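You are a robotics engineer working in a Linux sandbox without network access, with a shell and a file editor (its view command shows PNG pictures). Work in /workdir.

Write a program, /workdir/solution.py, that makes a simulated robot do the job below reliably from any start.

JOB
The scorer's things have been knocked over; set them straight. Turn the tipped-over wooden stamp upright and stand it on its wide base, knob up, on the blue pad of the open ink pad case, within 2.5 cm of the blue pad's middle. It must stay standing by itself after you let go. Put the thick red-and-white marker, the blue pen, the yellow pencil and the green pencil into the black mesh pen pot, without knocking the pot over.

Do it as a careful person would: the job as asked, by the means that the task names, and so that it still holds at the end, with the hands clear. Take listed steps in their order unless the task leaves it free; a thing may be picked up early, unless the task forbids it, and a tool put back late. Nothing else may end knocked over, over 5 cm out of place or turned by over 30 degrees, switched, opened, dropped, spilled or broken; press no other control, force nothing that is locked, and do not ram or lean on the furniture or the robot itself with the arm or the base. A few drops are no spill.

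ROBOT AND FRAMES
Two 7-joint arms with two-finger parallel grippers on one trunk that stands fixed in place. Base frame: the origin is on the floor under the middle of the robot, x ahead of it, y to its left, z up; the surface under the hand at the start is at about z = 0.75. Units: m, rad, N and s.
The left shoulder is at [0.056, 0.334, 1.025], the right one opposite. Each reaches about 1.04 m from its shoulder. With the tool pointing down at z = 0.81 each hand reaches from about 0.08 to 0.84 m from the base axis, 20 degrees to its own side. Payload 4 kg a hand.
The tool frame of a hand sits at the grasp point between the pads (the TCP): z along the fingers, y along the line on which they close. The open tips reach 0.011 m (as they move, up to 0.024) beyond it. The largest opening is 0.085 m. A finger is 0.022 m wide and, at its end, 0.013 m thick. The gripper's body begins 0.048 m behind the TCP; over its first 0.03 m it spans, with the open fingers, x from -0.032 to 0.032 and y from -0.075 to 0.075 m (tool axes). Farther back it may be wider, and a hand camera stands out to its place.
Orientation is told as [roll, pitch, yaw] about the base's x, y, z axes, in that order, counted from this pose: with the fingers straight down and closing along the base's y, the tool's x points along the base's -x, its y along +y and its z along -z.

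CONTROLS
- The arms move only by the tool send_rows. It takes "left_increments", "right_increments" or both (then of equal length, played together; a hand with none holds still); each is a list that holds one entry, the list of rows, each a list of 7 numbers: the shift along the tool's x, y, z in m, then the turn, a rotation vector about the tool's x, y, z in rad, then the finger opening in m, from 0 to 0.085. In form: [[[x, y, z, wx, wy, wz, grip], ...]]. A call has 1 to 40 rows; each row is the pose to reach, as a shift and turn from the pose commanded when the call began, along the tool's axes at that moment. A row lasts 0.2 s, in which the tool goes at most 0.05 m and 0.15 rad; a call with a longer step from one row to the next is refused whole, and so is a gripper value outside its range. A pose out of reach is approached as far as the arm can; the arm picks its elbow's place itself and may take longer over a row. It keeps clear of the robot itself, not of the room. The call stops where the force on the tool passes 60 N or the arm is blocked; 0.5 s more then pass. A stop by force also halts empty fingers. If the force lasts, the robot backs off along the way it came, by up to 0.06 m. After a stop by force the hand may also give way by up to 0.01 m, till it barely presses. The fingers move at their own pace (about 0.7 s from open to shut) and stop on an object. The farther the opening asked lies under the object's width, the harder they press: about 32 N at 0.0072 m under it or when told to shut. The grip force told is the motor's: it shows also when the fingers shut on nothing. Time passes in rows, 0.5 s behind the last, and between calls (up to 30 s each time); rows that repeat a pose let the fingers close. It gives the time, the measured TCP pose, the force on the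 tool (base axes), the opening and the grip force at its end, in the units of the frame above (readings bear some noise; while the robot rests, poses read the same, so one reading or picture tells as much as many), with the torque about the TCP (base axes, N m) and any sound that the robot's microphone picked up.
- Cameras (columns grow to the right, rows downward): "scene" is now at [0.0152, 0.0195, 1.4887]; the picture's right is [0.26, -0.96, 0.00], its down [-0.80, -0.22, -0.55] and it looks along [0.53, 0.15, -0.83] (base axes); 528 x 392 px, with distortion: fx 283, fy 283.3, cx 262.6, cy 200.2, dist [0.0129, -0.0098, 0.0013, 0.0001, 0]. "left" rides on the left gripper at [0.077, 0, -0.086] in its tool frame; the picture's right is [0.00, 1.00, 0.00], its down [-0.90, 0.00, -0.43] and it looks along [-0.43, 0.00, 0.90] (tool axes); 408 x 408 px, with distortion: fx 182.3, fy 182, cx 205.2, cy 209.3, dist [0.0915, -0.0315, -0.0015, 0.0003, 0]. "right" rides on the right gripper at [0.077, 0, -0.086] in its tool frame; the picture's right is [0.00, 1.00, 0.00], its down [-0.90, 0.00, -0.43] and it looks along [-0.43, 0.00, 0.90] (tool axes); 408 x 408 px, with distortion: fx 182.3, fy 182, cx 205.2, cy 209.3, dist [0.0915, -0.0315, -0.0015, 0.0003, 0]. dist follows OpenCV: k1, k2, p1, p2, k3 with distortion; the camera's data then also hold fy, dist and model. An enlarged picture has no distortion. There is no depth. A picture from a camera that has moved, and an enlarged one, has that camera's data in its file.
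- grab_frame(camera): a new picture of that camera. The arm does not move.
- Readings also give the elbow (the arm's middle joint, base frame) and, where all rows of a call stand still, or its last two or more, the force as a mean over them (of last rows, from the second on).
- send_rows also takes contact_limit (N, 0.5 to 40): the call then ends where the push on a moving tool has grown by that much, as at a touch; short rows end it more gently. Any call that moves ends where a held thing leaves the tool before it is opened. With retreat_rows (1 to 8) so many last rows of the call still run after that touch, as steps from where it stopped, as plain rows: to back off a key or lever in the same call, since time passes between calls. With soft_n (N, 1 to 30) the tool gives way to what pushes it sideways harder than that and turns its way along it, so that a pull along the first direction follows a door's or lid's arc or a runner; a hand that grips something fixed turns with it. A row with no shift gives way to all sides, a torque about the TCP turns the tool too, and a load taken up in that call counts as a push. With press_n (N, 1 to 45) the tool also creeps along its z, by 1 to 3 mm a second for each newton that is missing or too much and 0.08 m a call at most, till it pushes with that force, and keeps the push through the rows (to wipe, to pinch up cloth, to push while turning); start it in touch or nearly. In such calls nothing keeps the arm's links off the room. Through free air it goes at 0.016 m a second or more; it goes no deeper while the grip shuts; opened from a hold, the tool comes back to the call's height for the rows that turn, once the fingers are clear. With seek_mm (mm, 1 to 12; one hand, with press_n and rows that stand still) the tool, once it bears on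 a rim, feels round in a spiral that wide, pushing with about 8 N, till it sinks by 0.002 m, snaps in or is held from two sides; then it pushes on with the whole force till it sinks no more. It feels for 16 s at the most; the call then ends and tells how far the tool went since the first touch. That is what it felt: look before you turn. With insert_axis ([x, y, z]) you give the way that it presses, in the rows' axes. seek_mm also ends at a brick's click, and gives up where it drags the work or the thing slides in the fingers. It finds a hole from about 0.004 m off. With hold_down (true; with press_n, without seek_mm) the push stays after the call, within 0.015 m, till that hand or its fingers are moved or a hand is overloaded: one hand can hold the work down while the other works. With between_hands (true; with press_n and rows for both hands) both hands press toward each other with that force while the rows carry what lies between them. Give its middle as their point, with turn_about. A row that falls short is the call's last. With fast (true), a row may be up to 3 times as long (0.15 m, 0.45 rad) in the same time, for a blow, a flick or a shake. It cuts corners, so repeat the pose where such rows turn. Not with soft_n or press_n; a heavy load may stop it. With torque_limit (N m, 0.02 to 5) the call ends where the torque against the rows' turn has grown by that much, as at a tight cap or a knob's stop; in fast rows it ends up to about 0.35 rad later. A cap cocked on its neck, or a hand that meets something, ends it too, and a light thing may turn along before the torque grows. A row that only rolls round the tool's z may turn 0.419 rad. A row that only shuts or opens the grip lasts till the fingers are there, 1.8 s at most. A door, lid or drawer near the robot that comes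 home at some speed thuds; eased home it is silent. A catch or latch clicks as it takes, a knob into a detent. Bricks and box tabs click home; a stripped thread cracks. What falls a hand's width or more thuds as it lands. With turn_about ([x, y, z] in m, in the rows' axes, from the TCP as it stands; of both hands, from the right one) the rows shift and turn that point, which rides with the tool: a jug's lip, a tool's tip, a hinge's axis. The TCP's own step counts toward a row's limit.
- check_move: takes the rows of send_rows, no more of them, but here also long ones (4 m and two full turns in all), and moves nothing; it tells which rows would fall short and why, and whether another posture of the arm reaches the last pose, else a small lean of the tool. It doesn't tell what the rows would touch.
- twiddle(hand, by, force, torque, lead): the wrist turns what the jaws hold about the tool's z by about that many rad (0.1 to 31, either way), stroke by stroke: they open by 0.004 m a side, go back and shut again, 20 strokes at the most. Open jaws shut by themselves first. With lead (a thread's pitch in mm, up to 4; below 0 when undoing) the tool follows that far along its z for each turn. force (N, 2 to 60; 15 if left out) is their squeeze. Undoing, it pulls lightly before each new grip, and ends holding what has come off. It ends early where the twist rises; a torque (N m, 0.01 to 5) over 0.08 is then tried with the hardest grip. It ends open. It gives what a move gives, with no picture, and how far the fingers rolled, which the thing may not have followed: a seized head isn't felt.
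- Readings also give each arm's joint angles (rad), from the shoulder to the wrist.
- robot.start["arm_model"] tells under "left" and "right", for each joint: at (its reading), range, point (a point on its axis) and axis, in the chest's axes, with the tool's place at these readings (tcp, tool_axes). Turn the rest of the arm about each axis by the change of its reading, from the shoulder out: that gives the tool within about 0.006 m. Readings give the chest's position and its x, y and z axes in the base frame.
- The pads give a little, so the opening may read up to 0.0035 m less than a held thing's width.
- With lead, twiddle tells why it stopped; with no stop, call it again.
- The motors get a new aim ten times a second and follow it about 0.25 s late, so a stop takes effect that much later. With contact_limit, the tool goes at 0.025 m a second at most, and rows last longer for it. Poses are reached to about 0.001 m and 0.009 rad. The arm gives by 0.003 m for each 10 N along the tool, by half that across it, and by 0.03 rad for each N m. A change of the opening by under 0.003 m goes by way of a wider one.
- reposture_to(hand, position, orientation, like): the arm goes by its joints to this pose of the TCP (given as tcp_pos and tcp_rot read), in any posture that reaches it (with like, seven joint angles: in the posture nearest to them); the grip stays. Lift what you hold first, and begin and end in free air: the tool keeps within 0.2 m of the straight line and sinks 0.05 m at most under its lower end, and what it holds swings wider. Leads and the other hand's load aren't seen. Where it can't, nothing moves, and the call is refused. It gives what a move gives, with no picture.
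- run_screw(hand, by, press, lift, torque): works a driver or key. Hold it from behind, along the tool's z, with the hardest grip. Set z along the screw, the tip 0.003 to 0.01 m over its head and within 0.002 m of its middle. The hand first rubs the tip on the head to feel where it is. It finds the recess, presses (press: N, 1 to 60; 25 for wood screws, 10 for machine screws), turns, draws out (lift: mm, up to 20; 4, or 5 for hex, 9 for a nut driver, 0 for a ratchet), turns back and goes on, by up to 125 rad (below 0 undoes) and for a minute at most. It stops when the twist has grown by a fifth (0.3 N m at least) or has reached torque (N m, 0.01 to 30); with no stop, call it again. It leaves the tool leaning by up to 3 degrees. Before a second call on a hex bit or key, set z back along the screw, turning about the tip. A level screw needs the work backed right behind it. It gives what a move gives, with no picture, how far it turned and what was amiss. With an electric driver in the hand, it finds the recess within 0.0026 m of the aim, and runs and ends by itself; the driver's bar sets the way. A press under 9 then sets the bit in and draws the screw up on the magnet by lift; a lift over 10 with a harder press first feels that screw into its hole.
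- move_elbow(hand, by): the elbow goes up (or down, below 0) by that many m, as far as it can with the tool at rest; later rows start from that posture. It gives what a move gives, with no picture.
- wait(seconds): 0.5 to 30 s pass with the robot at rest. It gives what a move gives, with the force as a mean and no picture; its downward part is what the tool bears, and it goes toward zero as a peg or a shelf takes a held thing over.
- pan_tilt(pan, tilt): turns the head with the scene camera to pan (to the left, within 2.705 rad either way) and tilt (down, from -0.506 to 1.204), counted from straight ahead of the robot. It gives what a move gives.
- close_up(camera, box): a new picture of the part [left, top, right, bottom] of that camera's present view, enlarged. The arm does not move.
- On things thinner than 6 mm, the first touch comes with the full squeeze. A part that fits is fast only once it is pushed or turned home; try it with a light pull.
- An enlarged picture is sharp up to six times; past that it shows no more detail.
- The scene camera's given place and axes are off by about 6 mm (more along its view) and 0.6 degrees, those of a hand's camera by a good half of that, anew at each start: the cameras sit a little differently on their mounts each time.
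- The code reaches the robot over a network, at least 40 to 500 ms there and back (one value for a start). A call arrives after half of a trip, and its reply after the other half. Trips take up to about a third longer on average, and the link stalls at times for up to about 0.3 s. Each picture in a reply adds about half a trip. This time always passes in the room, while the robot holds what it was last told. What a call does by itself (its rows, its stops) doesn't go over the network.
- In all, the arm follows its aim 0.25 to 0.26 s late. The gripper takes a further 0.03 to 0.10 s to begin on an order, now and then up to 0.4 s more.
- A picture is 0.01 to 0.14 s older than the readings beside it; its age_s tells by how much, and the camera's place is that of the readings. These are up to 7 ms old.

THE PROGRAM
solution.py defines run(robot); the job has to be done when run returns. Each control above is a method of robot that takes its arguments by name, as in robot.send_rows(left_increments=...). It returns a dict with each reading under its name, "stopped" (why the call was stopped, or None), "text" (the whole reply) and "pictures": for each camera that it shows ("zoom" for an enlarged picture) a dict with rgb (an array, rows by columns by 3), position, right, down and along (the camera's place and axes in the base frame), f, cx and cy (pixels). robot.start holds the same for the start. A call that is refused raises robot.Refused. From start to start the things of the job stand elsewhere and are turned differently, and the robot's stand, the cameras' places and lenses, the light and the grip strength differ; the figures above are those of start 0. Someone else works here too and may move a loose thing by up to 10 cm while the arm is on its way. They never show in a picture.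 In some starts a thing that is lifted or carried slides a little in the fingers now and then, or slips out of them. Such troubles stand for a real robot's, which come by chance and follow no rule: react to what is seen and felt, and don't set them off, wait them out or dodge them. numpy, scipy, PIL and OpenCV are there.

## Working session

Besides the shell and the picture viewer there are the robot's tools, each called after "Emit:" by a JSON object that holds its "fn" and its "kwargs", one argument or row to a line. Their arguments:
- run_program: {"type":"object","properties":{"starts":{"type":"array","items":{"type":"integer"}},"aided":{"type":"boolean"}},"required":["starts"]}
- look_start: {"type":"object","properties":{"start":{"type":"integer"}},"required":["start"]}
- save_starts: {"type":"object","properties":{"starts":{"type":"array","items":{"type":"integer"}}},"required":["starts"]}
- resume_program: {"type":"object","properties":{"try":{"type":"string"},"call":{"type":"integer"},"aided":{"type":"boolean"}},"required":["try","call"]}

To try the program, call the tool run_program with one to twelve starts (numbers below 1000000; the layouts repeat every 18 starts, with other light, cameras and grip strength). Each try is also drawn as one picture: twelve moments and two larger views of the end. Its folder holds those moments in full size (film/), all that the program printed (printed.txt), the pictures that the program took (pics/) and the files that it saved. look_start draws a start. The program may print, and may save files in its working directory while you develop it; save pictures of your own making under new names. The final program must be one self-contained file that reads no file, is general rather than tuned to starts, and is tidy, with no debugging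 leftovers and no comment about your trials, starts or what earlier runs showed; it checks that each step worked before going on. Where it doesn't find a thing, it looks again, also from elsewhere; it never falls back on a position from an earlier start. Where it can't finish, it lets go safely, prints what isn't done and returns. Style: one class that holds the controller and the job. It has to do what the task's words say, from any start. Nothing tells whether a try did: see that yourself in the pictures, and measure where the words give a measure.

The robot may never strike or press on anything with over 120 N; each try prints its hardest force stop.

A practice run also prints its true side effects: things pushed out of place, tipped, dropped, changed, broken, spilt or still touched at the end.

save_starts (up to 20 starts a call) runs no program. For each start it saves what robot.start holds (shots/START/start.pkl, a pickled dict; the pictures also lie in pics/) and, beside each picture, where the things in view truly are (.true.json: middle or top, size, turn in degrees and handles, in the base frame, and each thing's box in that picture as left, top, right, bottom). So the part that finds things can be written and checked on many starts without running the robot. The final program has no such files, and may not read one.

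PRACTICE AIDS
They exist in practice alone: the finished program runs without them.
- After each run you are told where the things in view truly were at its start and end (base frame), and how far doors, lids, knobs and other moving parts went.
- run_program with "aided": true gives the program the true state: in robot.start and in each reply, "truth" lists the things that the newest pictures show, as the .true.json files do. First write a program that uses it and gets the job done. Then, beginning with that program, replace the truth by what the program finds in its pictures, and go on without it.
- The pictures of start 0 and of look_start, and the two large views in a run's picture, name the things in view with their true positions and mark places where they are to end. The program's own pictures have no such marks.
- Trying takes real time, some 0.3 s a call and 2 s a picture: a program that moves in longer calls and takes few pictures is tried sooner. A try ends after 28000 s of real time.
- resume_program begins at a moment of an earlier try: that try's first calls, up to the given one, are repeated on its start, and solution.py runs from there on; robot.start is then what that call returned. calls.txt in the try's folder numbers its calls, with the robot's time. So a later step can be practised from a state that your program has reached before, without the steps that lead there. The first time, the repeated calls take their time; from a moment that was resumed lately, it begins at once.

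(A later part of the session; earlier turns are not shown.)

```bash
cd /workdir; ls; ls runs | tail -20; wc -l dev/*.py; cat dev/lg.sh
```

```text
data
dev
dev_v1
log.txt
pics
runs
shots
solution.py
start0
009_start124
009_start125
010_start9
011_start9
012_start9
013_start0
013_start11
013_start2
014_start0
014_start11
014_start2
015_start1
015_start10
015_start11
015_start15
015_start17
015_start3
015_start4
015_start5
015_start7
     3 dev/build.py
    44 dev/calib.py
    21 dev/cols.py
    25 dev/geo.py
    14 dev/held.py
    74 dev/lib.py
    16 dev/mont.py
   366 dev/part1.py
   262 dev/part2.py
   519 dev/part3.py
     5 dev/show_a.py
     4 dev/show_b.py
    15 dev/slips.py
  1147 dev/sol.py
    16 dev/strips.py
    13 dev/summ.py
    10 dev/t1.py
    20 dev/t10.py
    17 dev/t2.py
    19 dev/t3.py
    54 dev/t4.py
    41 dev/t5.py
    20 dev/t6.py
    17 dev/t7.py
    26 dev/t8.py
    38 dev/t9.py
    18 dev/vw.py
    87 dev/wrap.py
  2911 total
#!/bin/bash
# condensed log
for d in "$@"; do for f in /workdir/runs/$d*/log.txt; do echo "== $f"; grep -v -E ' look (left|right)|reposture|line_up$|pick$|deliver$|fingers 0.0[2-9]|STOP stopped in row [0-9]+ \((left|right) hand\): the force on the tool changed by as|= True' $f | awk '/survey/{s=1;print;next} s&&/spot/&&/True/{next} s&&/spot/{print;next} {s=0;print}' | sed -E 's/ +/ /g; s/ttilt [A-Za-z0-9]+//' | cut -c1-140; done; done
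```

```bash
cd /workdir; cat dev/part3.py
```

```text
from part2 import *


# ---------------------------------------------------------------- the job

class DeskTidier:
    """Controls the robot and does the job."""

    def __init__(self, robot):
        self.robot = robot
        self.reply = robot.start
        self.rng = np.random.default_rng(0)
        self.aim = {hand: self.measured(hand) for hand in SIDE}
        self.opening = {hand: WIDE_OPEN for hand in SIDE}
        self.mount = {hand: camera_mount(robot.start["pictures"][hand], self.aim[hand],
                                         self.width(hand), self.rng) for hand in SIDE}
        self.poses = {}  # where each thing was last seen
        self.potted = set()
        self.misses = []  # tool poses in which a grasp has failed
        self.front = None  # x of the desk's front edge
        self.clutter = np.zeros(MAP_SIZE, bool)
        self.station = 0

    # ------------------------------------------------------------ moving

    def measured(self, hand):
        pose = shifted(np.eye(4), self.reply[f"{hand}_tcp_pos"])
        pose[:3, :3] = Rotation.from_euler("xyz", self.reply[f"{hand}_tcp_rot"]).as_matrix() @ TOOL_DOWN
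        return pose

    def width(self, hand):
        return self.reply[f"{hand}_grip_width"]

    def rows(self, hand, poses):
        """The poses as rows, with rotation vectors that run on smoothly past half a turn."""
        steps = np.linalg.inv(self.aim[hand]) @ poses
        turns = rotation_between(np.eye(4), steps)
        for last, this in zip(turns, turns[1:]):
            this[:] = min(this, this - 2 * np.pi * unit(this), key=lambda v: np.linalg.norm(v - last))
        return np.c_[steps[:, :3, 3], turns, np.full(len(steps), self.opening[hand])]

    def send(self, hand, rows, **limits):
        self.reply = self.robot.send_rows(**{f"{hand}_increments": [rows.tolist()]}, **limits)

    def reachable(self, hand, knots):
        try:
            reply = self.robot.check_move(**{f"{hand}_increments": [self.rows(hand, knots).tolist()]})
        except self.robot.Refused:
            return False
        return "every row is in reach" in reply["text"]

    def follow(self, hand, knots, pace, **limits):
        """Moves the tool through the knots. Tells whether it got to the last one."""
        poses = subdivide(np.array([self.aim[hand], *knots]), pace)
        while len(poses):
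            rows = self.rows(hand, poses[:40])
            rows = rows[np.maximum.accumulate(np.linalg.norm(rows[:, 3:6], axis=1)) < 2]
            self.send(hand, rows, **limits)
            aim, now, poses = poses[len(rows) - 1], self.measured(hand), poses[len(rows):]
            if (self.reply["stopped"] or np.linalg.norm((now - aim)[:3, 3]) > 0.012
                    or np.linalg.norm(rotation_between(now, aim)) > 0.06):
                self.aim[hand] = now
                return False
            self.aim[hand] = aim
        return True

    def shift(self, hand, by, pace=LOADED, **limits):
        return self.follow(hand, [shifted(self.aim[hand], by)], pace, **limits)

    def settle(self, hand):
        """Lets the arm come to rest and takes its measured pose as the one to go on from."""
        self.reply = self.robot.wait(seconds=0.5)
        self.aim[hand] = self.measured(hand)

    def set_fingers(self, hand, opening):
        self.opening[hand] = opening
        self.send(hand, self.rows(hand, self.aim[hand][None]))

    def reposture(self, hand, pose):
        """Goes to a pose high over the desk, in the posture with the elbow up."""
        angles = Rotation.from_matrix(pose[:3, :3] @ TOOL_DOWN).as_euler("xyz")
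        try:
            self.reply = self.robot.reposture_to(hand=hand, position=pose[:3, 3].tolist(),
                                                 orientation=angles.tolist(), like=ELBOW_UP)
        except self.robot.Refused:
            return False
        self.aim[hand] = self.measured(hand)
        return not self.reply["stopped"]

    def room(self, without=None):
        """Maps of the heights on the desk, widened by a tight, a near and a wide margin."""
        heights = np.where(self.clutter, DESK + CLUTTER_HEIGHT, DESK - 0.004).astype(np.float32)
        for name, pose in self.poses.items():
            if name != without:
                points = placed(pose, SHAPES[name].body)
                np.maximum.at(heights, cells_under(points), points[:, 2])
        heights[CELLS[..., 0] > self.front + FREE_DEPTH] = DESK + 0.6
        return [cv2.dilate(heights, disc(margin)) for margin in (0.004, 0.012, 0.028)]

    def route(self, hand, start, end, room, load=None):
        """The best way from start to end, as knots, and its cost.

        load holds the points of a carried thing in the tool frame. It is kept low and away
        from the desk's edge, so that it comes to no harm if it is lost.
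        """
        loaded = load is not None
        body = np.vstack([hand_points(0.05, 0.035), load[::4]]) if loaded else hand_points(0.085, 0.035)
        middle = load.mean(axis=0) if loaded else np.zeros(3)
        times = np.linspace(0, 1, 24 if loaded else 10)
        laps, delay, bow = grid([-1, 0, 1], [0, 0.4, 0.7] if loaded else [0],
                                [-0.12, -0.06, 0, 0.06, 0.12] if loaded else [-0.1, 0]).T[..., None]
        paths = np.tile(np.eye(4), (len(laps), len(times), 1, 1))
        paths[..., :3, :3] = blend(start, end, ramp(times, delay, 1), laps)
        first, last = placed(start, middle[None]), placed(end, middle[None])
        centres = first + times[:, None] * (last - first) + (bow * np.sin(np.pi * times) ** 0.7)[..., None] * AHEAD
        paths[..., :3, 3] = centres - paths[..., :3, :3] @ middle
        level = paths[..., 2, 3]
        lowest = level + depth_in(room[2], placed(paths, body)) + (0.02 if loaded else 0.05)
        lowest = ndimage.maximum_filter1d(lowest, 3, mode="nearest")
        lowest[:, [0, -1]] = np.maximum(lowest, level)[:, [0, -1]]
        slopes = lowest[:, None] - 0.025 * np.abs(np.subtract.outer(*[np.arange(len(times))] * 2))
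        paths[..., 2, 3] = slopes.max(axis=2) if loaded else np.maximum(lowest, level)

        at_start = np.allclose(start, self.aim[hand], atol=0.003)
        roll = -SIDE[hand] * self.reply[f"{hand}_joint angles"][6] if at_start else None
        turns = rotation_between(paths[:, :-1].reshape(-1, 4, 4), paths[:, 1:].reshape(-1, 4, 4))
        turns = np.linalg.norm(turns, axis=1).reshape(len(paths), -1)
        steps = np.linalg.norm(np.diff(paths[..., :3, 3], axis=1), axis=2)
        seconds = 0.2 * np.maximum(steps / LOADED[0], turns / LOADED[1])
        risk = 0.05 + 10 * ramp(turns, 0.5, 1.5)
        if loaded:
            x, _, z = np.moveaxis(placed(paths[:, 1:], middle[None])[:, :, 0], -1, 0)
            risk = risk + (z - DESK) * (0.6 + 2 * ramp(x - self.front, 0.16, 0.02))
        costs = strain(hand, paths, roll) + dot(seconds, risk)
        return paths[np.argmin(costs)], costs.min()

    def travel(self, hand, pose):
        """Takes the empty hand to a pose high over the desk."""
        if np.allclose(pose, self.aim[hand], atol=0.003):
            return True
        self.opening[hand] = WIDE_OPEN
        knots, _ = self.route(hand, self.aim[hand], pose, self.room())
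        if self.follow(hand, [*knots, pose], FREE):
            return True
        self.shift(hand, max(DESK + 0.33 - self.aim[hand][2, 3], 0) * UP)
        return self.reposture(hand, pose)

    @staticmethod
    def looking(hand, eye, way):
        """The tool pose that puts the camera at the eye, the fingers pointing that way."""
        pose = frame(np.array(eye), np.array(way), AHEAD)
        return shifted(pose, -pose[:3, :3] @ CAMERA)

    def park(self, hand):
        return self.travel(hand, self.looking(hand, [0.42, 0.62 * SIDE[hand], 1.2], [0.3, 0, -1]))

    # ------------------------------------------------------------ looking

    def look(self, hand, part=None):
        if part is None:
            picture = self.robot.grab_frame(camera=hand)["pictures"][hand]
        else:
            picture = self.robot.close_up(camera=hand, box=part)["pictures"]["zoom"]
        return make_view(picture, self.aim[hand], self.mount[hand])

    def note(self, name, pose):
        for pen in self.potted if name == POT and POT in self.poses else ():
            self.poses[pen] = shifted(self.poses[pen], (pose - self.poses[POT])[:3, 3])
        self.poses[name] = pose

    def spot(self, name, groups, area):
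        """Looks for a thing in groups of views, first where it was. Tells whether it is there."""
        pad, fits = self.poses.get(PAD), []
        if name in self.poses and name != STAMP:
            fits = [refine(name, self.poses[name], views, pad, self.rng) for views in groups]
        if all(score < LEAST_MATCH[name] + 0.15 for _, score in fits):
            fits += [search(name, views, area, pad, self.rng) for views in groups]
        pose, score = max(fits, key=lambda fit: fit[1])
        if score >= LEAST_MATCH[name]:
            self.note(name, pose)
        return score >= LEAST_MATCH[name]

    def survey(self):
        """Looks over the whole desk with both hands, each time from the next station."""
        x, *ys = STATIONS[self.station % len(STATIONS)]
        self.station += 1
        stands = {hand: self.looking(hand, [x, y, 1.22], [0.3 + 2 * (0.47 - x), 0, -1])
                  for hand, y in zip(SIDE, ys)}
        for hand in sorted(SIDE, key=lambda h: SIDE[h] * (self.aim[h] - stands[h])[1, 3]):
            (self.reposture if self.front is None else self.travel)(hand, stands[hand])
        groups = [[self.look(hand, [left, 0, left + 240, 240]) for left in (0, 168)] for hand in SIDE]
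        views = groups[0] + groups[1]
        if self.front is None:
            self.front = front_edge(views)
        area = (self.front - 0.01, self.front + FREE_DEPTH, -0.9, 1.0)
        for name in (PAD, POT, STAMP, *PENS):
            if name not in self.potted:
                self.spot(name, groups, area)
        taken, seen = np.swapaxes([clutter_in(view, self.poses) for view in views], 0, 1)
        self.note_clutter(taken.any(axis=0), seen.any(axis=0))

    def note_clutter(self, taken, seen):
        on_desk = seen & (CELLS[..., 0] > self.front + 0.025)
        self.clutter[on_desk] = taken[on_desk]

    def area_round(self, name):
        x, y, _ = placed(self.poses[name], SHAPES[name].body).mean(axis=0)
        return max(x - 0.16, self.front - 0.01), x + 0.16, y - 0.16, y + 0.16

    def view_of(self, name, slant):
        """A close view of a thing's last known place, from above or slanted from the shoulder."""
        target = placed(self.poses[name], SHAPES[name].body).mean(axis=0) * [1, 1, 0] + DESK * UP
        hand = "left" if target[1] > 0 else "right"
        shoulder = SHOULDER * [1, SIDE[hand], 0]
        out = (target - shoulder) * [1, 1, 0] - 0.02 * AHEAD
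        eye = shoulder + unit(out) * (min(np.linalg.norm(out), 0.6) - slant) + (DESK + 0.34) * UP
        self.park(OTHER[hand])
        self.travel(hand, self.looking(hand, eye, target - eye))
        return self.look(hand, [104, 20, 304, 220])

    def inspect(self, name):
        """Looks for a thing where it was last seen. Gives the view if it is there."""
        for slant in (0, SLANT) if name in self.poses else ():
            view = self.view_of(name, slant)
            if self.spot(name, [[view]], self.area_round(name)):
                return view
        return None

    def find(self, name):
        """A close view of the thing; where it is missing, the desk is searched again."""
        for _ in STATIONS:
            view = self.inspect(name)
            if view:
                return view
            self.poses.pop(name, None)
            self.survey()
        return self.inspect(name)

    def check_pot(self, name):
        """Sees whether this pen has got into the pot, and how the others lean there."""
        view = self.find(POT)
        views = [view, self.view_of(POT, SLANT)] if view else None
        for pen in self.potted | {name} if views else ():
            pose, score = search_in_pot(pen, views, self.poses[POT], self.rng)
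            lying, beside = search(pen, views, self.area_round(POT), self.poses.get(PAD), self.rng)
            if beside > max(LEAST_MATCH[pen], score + 0.1):
                self.potted.discard(pen)
                self.poses[pen] = lying
            elif score > 0.4:
                self.potted.add(pen)
                self.poses[pen] = pose

    def check_pad(self):
        """Finds the ink pad and the stamp, if that is near it."""
        view = self.find(PAD)
        if not (view and self.spot(STAMP, [[view]], self.area_round(PAD))):
            self.find(STAMP)

    def done(self, name):
        if name in PENS:
            return name in self.potted
        return (STAMP in self.poses and PAD in self.poses and self.poses[STAMP][2, 2] > 0.95
                and np.linalg.norm((self.poses[STAMP] - self.poses[PAD])[:2, 3]) < 0.018)

    # ------------------------------------------------------------ planning

    def places_in_pot(self, name, held):
        """Poses in which to let go of a pen, each with the way up to its entry, and a cost."""
        half, radius, _ = PENS[name]
        pot, count = self.poses[POT][:3, 3], 4000
        mouth, foot = (heading(self.rng.uniform(0, 2 * np.pi, count))
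                       * self.rng.uniform(0, POT_RADIUS - radius - margin, (count, 1))
                       for margin in (0.015, 0.009))
        drop = self.rng.uniform(0.012, 0.036, count)
        foot[:, 2], mouth[:, 2] = drop, POT_HEIGHT
        axis = unit(mouth - foot)
        gaps = POT_RADIUS - 0.003 - radius - np.maximum(np.hypot(*mouth.T[:2]), np.hypot(*foot.T[:2]))
        costs = 3 * ramp(gaps, 0.018, 0) ** 2 + 20 * drop + 2 * ramp(axis[:, 2], 0.96, 0.9)
        top = DESK + POT_HEIGHT
        for other in self.potted - {name}:
            length, thickness, _ = PENS[other]
            line = placed(self.poses[other], np.linspace(-length, length, 40)[:, None] * UP)
            offsets = line - (pot + foot)[:, None]
            offsets -= np.maximum(dot(offsets, axis[:, None]), 0)[..., None] * axis[:, None]
            gaps = np.linalg.norm(offsets, axis=2).min(axis=1) - radius - thickness
            costs += 3 * ramp(gaps, 0.012, 0) ** 2 + 3 * ramp(gaps, 0, -0.01)
            top = max(top, line[:, 2].max())
        best = np.repeat(np.argsort(costs)[:40], 12)
        end = -np.sign(held[:3, 2] @ held[:3, 3])
        poses = frame((pot + foot + half * axis)[best], end * axis[best],
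                      heading(self.rng.uniform(0, 2 * np.pi, len(best))))
        rise = axis * ((top + 0.02 - DESK - drop) / axis[:, 2])[:, None]
        return poses, rise[best], costs[best]

    def places_on_pad(self):
        """Poses for the stamp in the middle of the blue, its block roughly along the pad."""
        pad, (skew, flip) = self.poses[PAD], grid(np.linspace(-0.6, 0.6, 13), [0, np.pi]).T
        poses = frame(pad[:3, 3], UP, heading(skew + flip) @ pad[:3, :3].T)
        return poses, np.tile(0.04 * UP, (len(poses), 1)), 3 * skew ** 2

    def places_on_desk(self, name, lying, room):
        """Free places for a thing that lay like this, from which it is easy to take again."""
        count = 500
        spots = self.rng.uniform([self.front + 0.1, -0.45, 0], [self.front + 0.24, 0.6, 0], (count, 3))
        poses = nudged(lying, np.c_[spots - lying[:3, 3], self.rng.uniform(-np.pi, np.pi, (count, 1)) * UP])
        body = SHAPES[name].body[::3]
        poses = shifted(poses, (DESK - placed(poses, body)[..., 2].min(axis=1))[:, None] * UP)
        grasp, opening, _ = min(grasp_options(name, lying, True), key=lambda option: option[2])
        again = poses @ np.linalg.inv(lying) @ grasp
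        goal = self.poses.get(GOAL[name], lying)
        costs = (crowding(room, poses, body) + 2 * ramp(depth_in(room[2], placed(poses, body)), 0, 0.01)
                 + crowding(room, again, hand_points(opening, 0.02))
                 + np.minimum(*(strain(hand, again[:, None]) for hand in SIDE))
                 + 2 * np.linalg.norm((poses - goal)[:, :2, 3], axis=1))
        return poses, np.tile(0.04 * UP, (count, 1)), costs

    def deliveries(self, name, hand, start, held, direct, room):
        """Ways to take a held thing from the start to its goal, or else to a place on the desk."""
        if not direct:
            places, rises, costs = self.places_on_desk(name, self.poses[name], room)
        elif name == STAMP:
            places, rises, costs = self.places_on_pad()
        else:
            places, rises, costs = self.places_in_pot(name, held)
        tools = places @ np.linalg.inv(held)
        costs = costs + crowding(room, tools, hand_points(self.release_width(name), 0.012))
        guess = (costs + strain(hand, np.stack([shifted(tools, rises), tools], axis=1))
                 + 0.1 * np.linalg.norm(rotation_between(start, tools), axis=1))
        if not direct:
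            guess += 2 * np.linalg.norm((tools - start)[:, :3, 3], axis=1)
        ways = []
        for _ in range(4):
            best = np.argmin(guess)
            carry, cost = self.route(hand, start, shifted(tools[best], rises[best]), room,
                                     placed(held, SHAPES[name].body))
            ways.append(SimpleNamespace(
                name=name, hand=hand, held=held, direct=direct, carry=carry, place=places[best],
                rise=rises[best], release=tools[best],
                cost=cost + costs[best] + strain(hand, tools[best][None])))
            guess[np.linalg.norm(rotation_between(tools[best], tools), axis=1) < 0.35] += 100
        return ways

    @staticmethod
    def release_width(name):
        return 2 * PENS[name][1] + 0.022 if name in PENS else 0.06

    def options(self, name, direct):
        """Ways to take a thing and deliver it, with their costs."""
        pose, room = self.poses[name], self.room(without=name)
        grasps = grasp_options(name, pose, direct)
        tools = np.array([grasp for grasp, _, _ in grasps])
        costs = np.array([cost + crowding(room, grasp, hand_points(opening, 0.01))
                          for grasp, opening, cost in grasps])
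        for miss in self.misses:
            costs += 1.5 * ((np.linalg.norm(rotation_between(miss, tools), axis=1) < 0.15)
                            & (np.linalg.norm((tools - miss)[:, :3, 3], axis=1) < 0.008))
        plans = []
        for hand in SIDE:
            guess = costs + strain(hand, np.stack([shifted(tools, 0.08 * UP), tools], axis=1))
            for _ in range(5):
                best = np.argmin(guess)
                if guess[best] > 40:
                    break
                grasp, opening, _ = grasps[best]
                for plan in self.deliveries(name, hand, grasp, np.linalg.inv(grasp) @ pose, direct, room):
                    plan.grasp, plan.opening = grasp, opening
                    plan.cost += guess[best] + (0 if direct else 5)
                    plans.append(plan)
                alike = np.linalg.norm(rotation_between(grasp, tools), axis=1) < 0.3
                guess[alike & (np.linalg.norm((tools - grasp)[:, :3, 3], axis=1) < 0.006)] += 100
                guess[alike] += 0.3
        return plans

    def plan(self, name):
        """The cheapest way for which the arm has the reach. The other hand is parked for it."""
        plans = self.options(name, True)
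        if all(plan.cost > 7 for plan in plans):
            plans += self.options(name, False)
        for plan in sorted(plans, key=lambda plan: plan.cost)[:12]:
            hand = plan.hand
            self.park(OTHER[hand])
            hover = shifted(plan.grasp, 0.07 * UP)
            plan.approach = [*self.route(hand, self.aim[hand], hover, self.room())[0], hover]
            if self.reachable(hand, np.array([*plan.approach, plan.grasp, *plan.carry, plan.release])):
                return plan
        return None

    # ------------------------------------------------------------ handling

    def holding(self, hand):
        return self.width(hand) > 0.003

    def pick(self, plan):
        """Takes the thing, if it is still between the fingers when they are down."""
        name, hand = plan.name, plan.hand
        self.opening[hand] = plan.opening
        if not self.follow(hand, plan.approach, FREE):
            return False
        self.settle(hand)
        spare = reach_of_tips(plan.opening - 0.022) - reach_of_tips(plan.opening)
        descent = [plan.approach[-1], shifted(plan.grasp, -0.004 * UP)]
        if not self.follow(hand, descent, CAREFUL, contact_limit=3):
            if self.aim[hand][2, 3] > plan.grasp[2, 3] + 0.006:
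                return False
            self.shift(hand, (0.001 + spare) * UP, CAREFUL)
        pose, score = refine(name, self.poses[name], [self.look(hand)], self.poses.get(PAD), self.rng)
        seen = np.linalg.inv(self.measured(hand)) @ pose
        offset = placed(seen @ np.linalg.inv(plan.held), PINCH[None])[0] - PINCH
        if score < (0.2 if name == STAMP else 0.45) or np.abs(offset).max() > 0.009:
            return False
        self.set_fingers(hand, 0.0)
        plan.held = shifted(plan.held, offset * [1, 0, 1])
        return self.holding(hand) and self.shift(hand, 0.015 * UP, CAREFUL) and self.holding(hand)

    def line_up(self, plan):
        """Corrects the plan by a look from just over the goal. Tells whether it still holds."""
        name, hand, goal = plan.name, plan.hand, GOAL[plan.name]
        view, expected = self.look(hand), self.poses[goal]
        held = refine_held(name, plan.held, self.measured(hand), view, self.rng)
        if name in PENS and np.linalg.norm((held - plan.held)[:3, 3]) > 0.01:
            plan.direct = False  # the pen may have pivoted, so it has to be gripped anew
            return False
        view.least_share = np.clip(outline_in(view, goal, expected[None])[1, 0], 0.3, 0.85)
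        pose, score = refine(goal, expected, [view], None, self.rng)
        moved = (pose - expected)[:3, 3]
        if score < 0.31 or np.linalg.norm(moved) > 0.012:
            return False
        plan.held, plan.release = held, shifted(plan.place, moved / 2) @ np.linalg.inv(held)
        return True

    def foot(self, plan, tool):
        """How high over the desk the held thing's lowest point is, with the tool in this pose."""
        return placed(tool @ plan.held, SHAPES[plan.name].body)[:, 2].min() - DESK

    def lower(self, plan):
        """Brings the thing down into its place. Tells whether it is there."""
        name, hand = plan.name, plan.hand
        self.settle(hand)
        rest = plan.rise
        if plan.direct:
            brink = 0.03 if name == STAMP else POT_HEIGHT + 0.005
            rest = plan.rise * (brink - self.foot(plan, plan.release)) / plan.rise[2]
            descent = [shifted(plan.release, plan.rise), shifted(plan.release, rest)]
            if not (self.follow(hand, descent, CAREFUL, contact_limit=2.5) and self.line_up(plan)):
                return False
        sets_down = name == STAMP or not plan.direct
        descent = [shifted(plan.release, rest), shifted(plan.release, -0.01 * UP * sets_down)]
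        self.follow(hand, descent, CAREFUL, contact_limit=2.5)
        return self.foot(plan, self.aim[hand]) < 0.045

    def deliver(self, plan):
        """Carries the held thing to its place or, failing that, to a free place on the desk."""
        name, hand, goal = plan.name, plan.hand, GOAL[plan.name]
        for attempt in range(6):
            entry = shifted(plan.release, plan.rise)
            arrived = self.follow(hand, [*plan.carry, entry], LOADED)
            if not self.holding(hand) or arrived and self.lower(plan) or not self.holding(hand):
                return
            direct = plan.direct and attempt < 3
            if arrived:
                back = -0.07 * unit(entry[:3, 2] * [1, 1, 0]) * (direct and name in PENS)
                self.follow(hand, [entry, shifted(entry, back)], LOADED)
                if not self.holding(hand):
                    return
                direct = direct and self.spot(goal, [[self.look(hand)]], self.area_round(goal))
            ways = self.deliveries(name, hand, self.aim[hand], plan.held, direct, self.room(without=name))
            ways.sort(key=lambda way: way.cost)
            way = next((way for way in ways if self.reachable(hand, np.array([*way.carry, way.release]))),
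                       ways[0])
            vars(plan).update(vars(way))
        self.shift(hand, -self.foot(plan, self.aim[hand]) * UP, CAREFUL, contact_limit=2.5)

    def let_go(self, hand, opening):
        """Opens the fingers and draws them back from between whatever stands there."""
        self.set_fingers(hand, opening)
        self.shift(hand, 0.02 * UP - 0.04 * self.aim[hand][:3, 2])

    def put_away(self, name):
        """One try at bringing a thing to its goal, or to where it is easier to take.

        Gives False if the thing or its goal is nowhere to be seen.
        """
        view = (GOAL[name] in self.poses or self.find(GOAL[name])) and self.find(name)
        if not view or self.done(name):
            return bool(view)
        self.note_clutter(*clutter_in(view, self.poses))
        plan = self.plan(name)
        if plan is None:
            self.survey()
        elif self.pick(plan):
            self.deliver(plan)
            self.poses[name] = self.aim[plan.hand] @ plan.held
            self.let_go(plan.hand, max(plan.opening, self.release_width(name)))
            if plan.direct:
                self.check_pad() if name == STAMP else self.check_pot(name)
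        else:
            self.misses.append(plan.grasp)
            self.set_fingers(plan.hand, plan.opening)
            self.shift(plan.hand, 0.07 * UP)
        return True

    def work(self):
        self.survey()
        for _ in range(ROUNDS):
            for name in GOAL:
                for _ in range(TRIES):
                    if self.done(name) or not self.put_away(name):
                        break
            self.check_pad()
            if all(self.done(name) for name in GOAL):
                break
        for hand in SIDE:
            self.park(hand)
        missing = [name for name in GOAL if not self.done(name)]
        print("Not done: " + ", ".join(missing) if missing else "All is in its place.")


def run(robot):
    DeskTidier(robot).work()
```

```bash
cd /workdir; cat dev/part1.py
```

```text
"""Stands the stamp on its ink pad, then puts the marker, the pen and the pencils into the pot.

Poses are 4 x 4 matrices in the base frame; the helpers take whole stacks of them. A pen's
frame has its origin in the middle and z along it. The stamp's lies in the middle of its
sole, with z toward the knob and x along the block. The pad's lies in the middle of the blue,
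with y toward the lid, and the pot's in the middle of its foot.
"""
from types import SimpleNamespace

import cv2
import numpy as np
from scipy import ndimage
from scipy.spatial import distance
from scipy.spatial.transform import Rotation, Slerp

# The robot.
SIDE = {"left": 1, "right": -1}
OTHER = {"left": "right", "right": "left"}
SHOULDER = np.array([0.056, 0.334, 1.025])
UPPER_ARM, FOREARM, WRIST = 0.42, 0.314, 0.3095
ELBOW_UP = [0.0, 0.3, 0.0, 1.4, 0.0, 1.5, 0.0]
TOOL_DOWN = np.diag([-1.0, 1.0, -1.0])
CAMERA = np.array([0.077, 0.0, -0.086])
PINCH = np.array([0.0, 0.0, 0.015])  # where the finger tips hold a thing
WIDE_OPEN = 0.085

# The things, with their sizes in m.
AHEAD, LEFT, UP = np.eye(3)
DESK = 0.75
STAMP, PAD, POT = "stamp", "ink pad", "pen pot"
POT_RADIUS, POT_HEIGHT = 0.04, 0.098
PAD_HALF, CASE_HALF, CASE_HEIGHT = (0.048, 0.029), (0.055, 0.036), 0.016
BLOCK_HALF, BLOCK_HEIGHT, KNOB = (0.031, 0.016), 0.017, 0.061
HANDLE = np.array([[0.017, 0.034, 0.046, 0.056, 0.061, 0.066, 0.071, 0.075, 0.078],
                   [0.009, 0.0076, 0.0125, 0.016, 0.0167, 0.016, 0.0125, 0.007, 0.001]])
# Half length, radius, and the coloured stretches (from, to, colour), the telling one first.
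PENS = {
    "marker": (0.0675, 0.009, [(0.02, 0.0675, "red"), (-0.061, 0.02, "white"),
                               (-0.0675, -0.061, "red")]),
    "blue pen": (0.071, 0.005, [(-0.064, 0.02, "blue"), (0.053, 0.068, "bright")]),
    "yellow pencil": (0.086, 0.004, [(-0.063, 0.07, "yellow"), (-0.086, -0.063, "bright"),
                                     (0.07, 0.08, "bright")]),
    "green pencil": (0.086, 0.004, [(-0.063, 0.07, "green"), (-0.086, -0.063, "bright"),
                                    (0.07, 0.08, "bright")]),
}
GOAL = {STAMP: PAD, **dict.fromkeys(PENS, POT)}
# The least share of its outline that a picture has to show of a thing.
LEAST_MATCH = {STAMP: 0.55, PAD: 0.35, POT: 0.4, "marker": 0.65, "blue pen": 0.7,
               "yellow pencil": 0.55, "green pencil": 0.5}
COLOURS = ["red", "wood", "yellow", "green", "blue", "white", "bright", "line"]
SIGHTS = 18  # lines of sight to half a turn, for which the outlines are kept

# The map of heights over the desk: its corner, cell size and number of cells.
MAP_CORNER, CELL, MAP_SIZE = np.array([0.1, -0.96]), 0.004, (210, 500)
CLUTTER_HEIGHT = 0.06
FREE_DEPTH = 0.39  # farther behind the desk's front edge, tall things may stand

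# Where the two cameras look from, as (x, left camera's y, right camera's y).
STATIONS = [(0.47, 0.42, -0.2), (0.42, 0.62, -0.45), (0.52, 0.25, -0.05), (0.4, 0.1, -0.65)]
SLANT = 0.13  # how far the second close view of a thing is from the first
# Shift and turn for each row.
FREE, LOADED, CAREFUL = (0.045, 0.12), (0.022, 0.1), (0.004, 0.03)
ROUNDS, TRIES = 2, 7


# ---------------------------------------------------------------- geometry

def unit(v):
    return v / (np.linalg.norm(v, axis=-1, keepdims=True) + 1e-12)


def dot(a, b):
    return np.sum(a * b, axis=-1)


def ramp(x, zero, one):
    return np.clip((x - zero) / (one - zero), 0, 1)


def heading(angle):
    return np.stack([np.cos(angle), np.sin(angle), np.zeros_like(angle)], axis=-1)


def grid(*axes):
    """All combinations of the given values, one to a row."""
    return np.stack(np.meshgrid(*axes, indexing="ij"), axis=-1).reshape(-1, len(axes))


def turn(vectors):
    vectors = np.asarray(vectors, float)
    matrices = Rotation.from_rotvec(vectors.reshape(-1, 3)).as_matrix()
    return matrices.reshape(vectors.shape[:-1] + (3, 3))


def frame(origin, z, x):
    """The pose with this origin and z axis whose x axis is nearest to x."""
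    origin, z, x = np.broadcast_arrays(origin, unit(z), x)
    x = unit(x - dot(x, z)[..., None] * z)
    pose = np.zeros(z.shape[:-1] + (4, 4))
    pose[..., :3, :] = np.stack([x, np.cross(z, x), z, origin], axis=-1)
    pose[..., 3, 3] = 1
    return pose


def shifted(pose, by):
    step = np.zeros(np.shape(by)[:-1] + (4, 4))
    step[..., :3, 3] = by
    return pose + step


def nudged(pose, steps):
    """The pose shifted by steps[..., :3] and turned in place by steps[..., 3:]."""
    moved = shifted(pose, steps[..., :3])
    moved[..., :3, :3] = turn(steps[..., 3:]) @ pose[..., :3, :3]
    return moved


def placed(pose, points):
    return points @ np.swapaxes(pose[..., :3, :3], -1, -2) + pose[..., None, :3, 3]


def rotation_between(a, b):
    """The rotation vector that takes pose a's axes to pose b's, in a's axes."""
    return Rotation.from_matrix(np.swapaxes(a[..., :3, :3], -1, -2) @ b[..., :3, :3]).as_rotvec()


def blend(start, end, shares, laps):
    """Axes between two poses: z swings the short way and rolls, with extra laps if asked."""
    axis = np.cross(start[:3, 2], end[:3, 2])
    swing = unit(axis) * np.arctan2(np.linalg.norm(axis), start[:3, 2] @ end[:3, 2])
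    roll = rotation_between(turn(swing) @ start[:3, :3], end)[2] + 2 * np.pi * laps
    shares = shares[..., None]
    return turn(shares * swing) @ start[:3, :3] @ turn(shares * roll[..., None] * UP)


def subdivide(knots, pace):
    """Evenly timed poses along the knots, eased at both ends, within the pace of a row."""
    effort = np.maximum(np.linalg.norm(np.diff(knots[:, :3, 3], axis=0), axis=1) / pace[0],
                        np.linalg.norm(rotation_between(knots[:-1], knots[1:]), axis=1) / pace[1])
    clock = np.r_[0, np.cumsum(effort + 1e-6)]
    speeds = np.r_[0.4, 0.8, np.ones(max(int(np.ceil(clock[-1] - 2.4)), 0)), 0.8, 0.4, 0]
    times = np.minimum(np.cumsum(speeds) / speeds.sum(), 1) * clock[-1]
    poses = np.tile(np.eye(4), (len(times), 1, 1))
    poses[:, :3, :3] = Slerp(clock, Rotation.from_matrix(knots[:, :3, :3]))(times).as_matrix()
    poses[:, :3, 3] = np.column_stack([np.interp(times, clock, v) for v in knots[:, :3, 3].T])
    return poses


def maximise(score, spread, rng, rounds=14, size=120):
    """Cross-entropy search round zero. Gives the best parameters and their score."""
    mean, cover = np.zeros(len(spread)), np.eye(len(spread))
    for _ in range(rounds):
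        tries = mean + rng.standard_normal((size, len(spread))) @ np.linalg.cholesky(cover).T
        best = tries[np.argsort(-score(tries * spread))[:size // 8]]
        cover = 0.3 * cover + 0.7 * (best - mean).T @ (best - mean) / len(best)
        mean = best.mean(axis=0)
    return mean * spread, score(mean[None] * spread)[0]


# ---------------------------------------------------------------- shapes

def lathe(heights, radii, count=12):
    """Rings of points on a body that is round about z."""
    heights, radii = (v[:, None, None] for v in np.broadcast_arrays(heights, radii))
    return heading(np.arange(count) * 2 * np.pi / count) * radii + heights * UP


def rectangle(half, count):
    """Points and normals round a level rectangle."""
    normals = np.repeat([AHEAD, LEFT, -AHEAD, -LEFT], count, axis=0)
    along = np.tile(np.linspace(-0.85, 0.85, count), 4)[:, None]
    return (normals + along * np.cross(UP, normals)) * [*half, 0], normals


def box(low, high, pitch):
    """Points on the faces of a box."""
    points = grid(*(np.linspace(a, b, int((b - a) / pitch) + 2) for a, b in zip(low, high)))
    return points[np.any((points == low) | (points == high), axis=1)]


def across(vectors, sight):
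    """The directions of the vectors as seen along the line of sight."""
    return unit(vectors - dot(vectors, sight)[..., None] * sight)


def marks_at(points, normals, colour, inset, outset=0.0025):
    """Marks on a thing's outline: a point inside, one outside, and the colour inside."""
    return np.c_[points - inset * normals, points + outset * normals,
                 np.full(len(points), COLOURS.index(colour))]


def make_shape(outline, colour, key, body, rest):
    """A thing's marks for every line of sight, its telling colour and a point that has it,
    points on its surface, and the height of its origin when it lies on the desk."""
    tilt, bearing = ((grid(np.arange(SIGHTS), np.arange(2 * SIGHTS)) + 0.5) * np.pi / SIGHTS).T
    sights = heading(bearing) * np.sin(tilt)[:, None] + np.cos(tilt)[:, None] * UP
    marks = np.array([outline(sight) for sight in sights]).reshape(SIGHTS, 2 * SIGHTS, -1, 7)
    return SimpleNamespace(marks=marks[..., :6], colours=marks[0, 0, :, 6].astype(int),
                           colour=colour, key=key, body=body.reshape(-1, 3), rest=rest)


def pen_shape(half, radius, stretches):
    def outline(sight):
        side, ahead, marks = unit(np.cross(UP, sight)), across(UP, sight), []
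        near = -0.7 * radius * unit(sight * [1, 1, 0])
        for start, end, colour in stretches:
            heights = np.linspace(start + 0.003, end - 0.003, int((end - start) / 0.012) + 2)
            marks += [marks_at(heights[:, None] * UP + way * radius * side, way * side, colour,
                               min(radius, 0.004)) for way in (1, -1)]
            for tip, way in ((start, -1), (end, 1)):
                faces_us = tip * way == half and way * sight[2] < 0
                if colour != "bright" or tip * way > half - 0.008:
                    point = tip * UP + (-near if faces_us else near)
                    marks += [marks_at(point[None], way * ahead, colour, gap, gap)
                              for gap in (0.002, 0.004)]
        return np.vstack(marks)

    start, end, colour = stretches[0]
    return make_shape(outline, colour, (start + end) / 2 * UP,
                      lathe(np.linspace(-half, half, 25), radius), radius)


def stamp_shape():
    heights = np.linspace(HANDLE[0, 0], HANDLE[0, -1], 21)
    rings = lathe(heights, np.interp(heights, *HANDLE), 24)
    block = box(np.r_[np.negative(BLOCK_HALF), 0.003], np.r_[BLOCK_HALF, BLOCK_HEIGHT], 0.004)
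    parts = [block, *np.concatenate([rings[:-1], rings[1:]], axis=1)]
    wood = np.vstack([block, *rings])

    def outline(sight):
        axes = frame(0 * UP, sight, UP)[:3, :2]
        shadow = np.zeros((400, 400), np.uint8)  # in pixels of 0.5 mm
        for part in parts:
            corners = np.rint(part @ axes * 2000 + 200).astype(np.int32)
            cv2.fillConvexPoly(shadow, cv2.convexHull(corners), 1)
        border = cv2.findContours(shadow, cv2.RETR_EXTERNAL, cv2.CHAIN_APPROX_NONE)[0][0][:, 0]
        border = (border - 200) / 2000 @ axes.T
        normals = unit(np.cross(sight, np.roll(border, -4, axis=0) - np.roll(border, 4, axis=0)))
        chosen = np.arange(64) * len(border) // 64
        nearest = distance.cdist(border[chosen] @ axes, wood @ axes).argmin(axis=1)
        points = border[chosen] + (wood[nearest] @ sight)[:, None] * sight
        return marks_at(points, normals[chosen], "wood", 0.0025)

    body = np.vstack([*rings[:, ::2], block, block[block[:, 2] < 0.004] * [1, 1, 0]])
    return make_shape(outline, "wood", KNOB * UP, body, BLOCK_HALF[1])


def pad_shape():
    long, short = CASE_HALF
    rim, outward = rectangle(CASE_HALF, 6)
    lid = marks_at(rim + [0, 2 * short, -0.006], outward, "line", 0.001, 0.006)
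    marks = np.vstack([marks_at(*rectangle(PAD_HALF, 12), "blue", 0.003, 0.003), lid[:18]])
    body = grid(np.linspace(-long, long, 38), np.linspace(-short, 3 * short, 49), [0.001])
    body[body[:, 1] > short + 0.004, 2] = -0.007
    return make_shape(lambda sight: marks, "blue", 0 * UP, body, CASE_HEIGHT - 0.001)


def pot_shape():
    rings = np.vstack([lathe([0.004], POT_RADIUS - 0.001, 24)[0],
                       lathe([POT_HEIGHT - 0.001], POT_RADIUS - 0.001, 72)[0]])

    def outline(sight):
        normals = unit(np.cross(np.cross(UP, rings), sight * np.sign(sight[2])))
        return marks_at(rings, normals, "line", 0, 0.004)

    top = grid(*[np.arange(-POT_RADIUS, POT_RADIUS, 0.003)] * 2, [POT_HEIGHT])
    return make_shape(outline, "line", 0 * UP, top[np.hypot(*top.T[:2]) <= POT_RADIUS], 0.0)


SHAPES = {STAMP: stamp_shape(), PAD: pad_shape(), POT: pot_shape(),
          **{name: pen_shape(*pen) for name, pen in PENS.items()}}


# ---------------------------------------------------------------- pictures

def colour_maps(rgb):
    """For each of COLOURS, how strongly each pixel shows it."""
    smooth = cv2.GaussianBlur(rgb.astype(np.float32), (0, 0), 0.6)
    hue, saturation, value = np.moveaxis(cv2.cvtColor(smooth, cv2.COLOR_RGB2HSV), -1, 0)
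    desk = np.percentile(value, 25)
    bright = ramp(value, 1.2 * desk + 8, 1.6 * desk + 25)
    white = ramp(saturation, 0.35, 0.22) * ramp(value, 1.3 * desk + 25, 1.3 * desk + 70)
    glint = white * ramp(value, 170, 210)

    def tint(middle, width, least, reach):
        near = ramp(np.abs((hue - middle + 180) % 360 - 180), width + 8, width)
        plain = near * ramp(saturation, least, least + 0.12) * ramp(value * saturation, 14, 28)
        return np.maximum(plain, np.minimum(glint, cv2.dilate(plain, np.ones((reach, reach)))))

    shade = np.log(smooth.mean(axis=2) + 12)
    ridge = cv2.GaussianBlur(shade, (0, 0), 0.6) - cv2.GaussianBlur(shade, (0, 0), 2.2)
    ridge *= 1 - 2 * (cv2.GaussianBlur(bright, (0, 0), 4) > 0.55)  # dark lines on light ground
    grain = np.percentile(np.abs(ridge), 35)
    return np.stack([tint(0, 12, 0.35, 1), tint(31, 13, 0.16, 7) * bright, tint(49, 11, 0.25, 3),
                     tint(120, 40, 0.15, 3), tint(222, 20, 0.2, 3), white, bright,
                     ramp(ridge, grain, 3 * grain + 0.04)], axis=-1)


def make_view(picture, tool, mount):
    """A hand camera's picture; mount is the correction of the camera's place in the tool.

    A thing of which less than least_share is in the picture counts as partly missing.
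    """
    axes = np.column_stack([picture["right"], picture["down"], picture["along"]])
    return SimpleNamespace(eye=picture["position"] + tool[:3, :3] @ mount, axes=axes,
                           focal=np.array([picture["f"], picture.get("fy", picture["f"])]),
                           centre=np.array([picture["cx"], picture["cy"]]),
                           bend=picture.get("dist", [0.0, 0.0])[:2],
                           maps=colour_maps(picture["rgb"]), least_share=0.85)


def pixels(view, points):
    seen = (points - view.eye) @ view.axes
    flat = seen[..., :2] / np.maximum(seen[..., 2:], 1e-6)
    if any(view.bend):
        square = np.minimum(dot(flat, flat), 3.0)[..., None]
        flat = flat * (1 + square * (view.bend[0] + square * view.bend[1]))
    return view.centre + view.focal * flat


def sample(view, points, colour):
    """The strength of a colour (by its number) at the points, and which are in the picture."""
    spot = np.rint(pixels(view, points))
    inside = np.clip(spot, 0, np.array(view.maps.shape[1::-1]) - 1)
    seen = (spot[..., 0] == inside[..., 0]) & (spot[..., 1] == inside[..., 1])
    inside = inside.astype(int)
    return view.maps[inside[..., 1], inside[..., 0], colour], seen


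def outline_in(view, name, poses):
    """For each pose, the share of the thing's outline that is found, and that is in the picture."""
    shape = SHAPES[name]
    x, y, z = (unit(poses[:, None, :3, 3] - view.eye) @ poses[:, :3, :3])[:, 0].T
    tilt, bearing = np.floor(np.array([np.arccos(0.999 * z), np.arctan2(y, x)]) * SIGHTS / np.pi)
    marks = shape.marks[tilt.astype(int), bearing.astype(int)]
    within, seen = sample(view, placed(poses, marks[..., :3]), shape.colours)
    beside, also_seen = sample(view, placed(poses, marks[..., 3:]), shape.colours)
    return np.mean([(within - beside) * (seen & also_seen), seen & also_seen], axis=2)


def match(name, poses, views):
    """For each pose, the share of the thing's outline that the views show there."""
    found, in_view = sum(outline_in(view, name, poses) for view in views)
    return found / np.maximum(in_view, views[0].least_share)


def camera_mount(picture, tool, opening, rng):
    """How far a hand camera sits from its given place, told by the light sides of the pads."""
    view = make_view(picture, tool, np.zeros(3))
    light = np.log(cv2.GaussianBlur(picture["rgb"].mean(axis=2), (0, 0), 0.7) + 10)
    rim, outward = rectangle((0.0029, 0.01775), 9)
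    rim, outward = np.roll(rim, 1, axis=1), np.roll(outward, 1, axis=1)
    rim = np.vstack([rim + [0.011, side * (opening / 2 + 0.0045), -0.00845] for side in (1, -1)])
    outward = np.vstack([outward, outward])

    def contrast(mounts, reach):
        spots = (pixels(view, placed(tool, rim + way * reach * outward - mounts[:, None]))
                 for way in (-1, 1))
        within, beside = (ndimage.map_coordinates(light, [s[..., 1], s[..., 0]], order=1)
                          for s in spots)
        return np.clip(within - beside, 0, None).mean(axis=1)

    tries = rng.normal(0, 0.004, (3000, 3))
    rough = tries[np.argmax(contrast(tries, 0.0012))]
    fine, score = maximise(lambda d: contrast(rough + d, 0.0006), np.full(3, 0.001), rng)
    return (rough + fine) * (score > 0.2)
```

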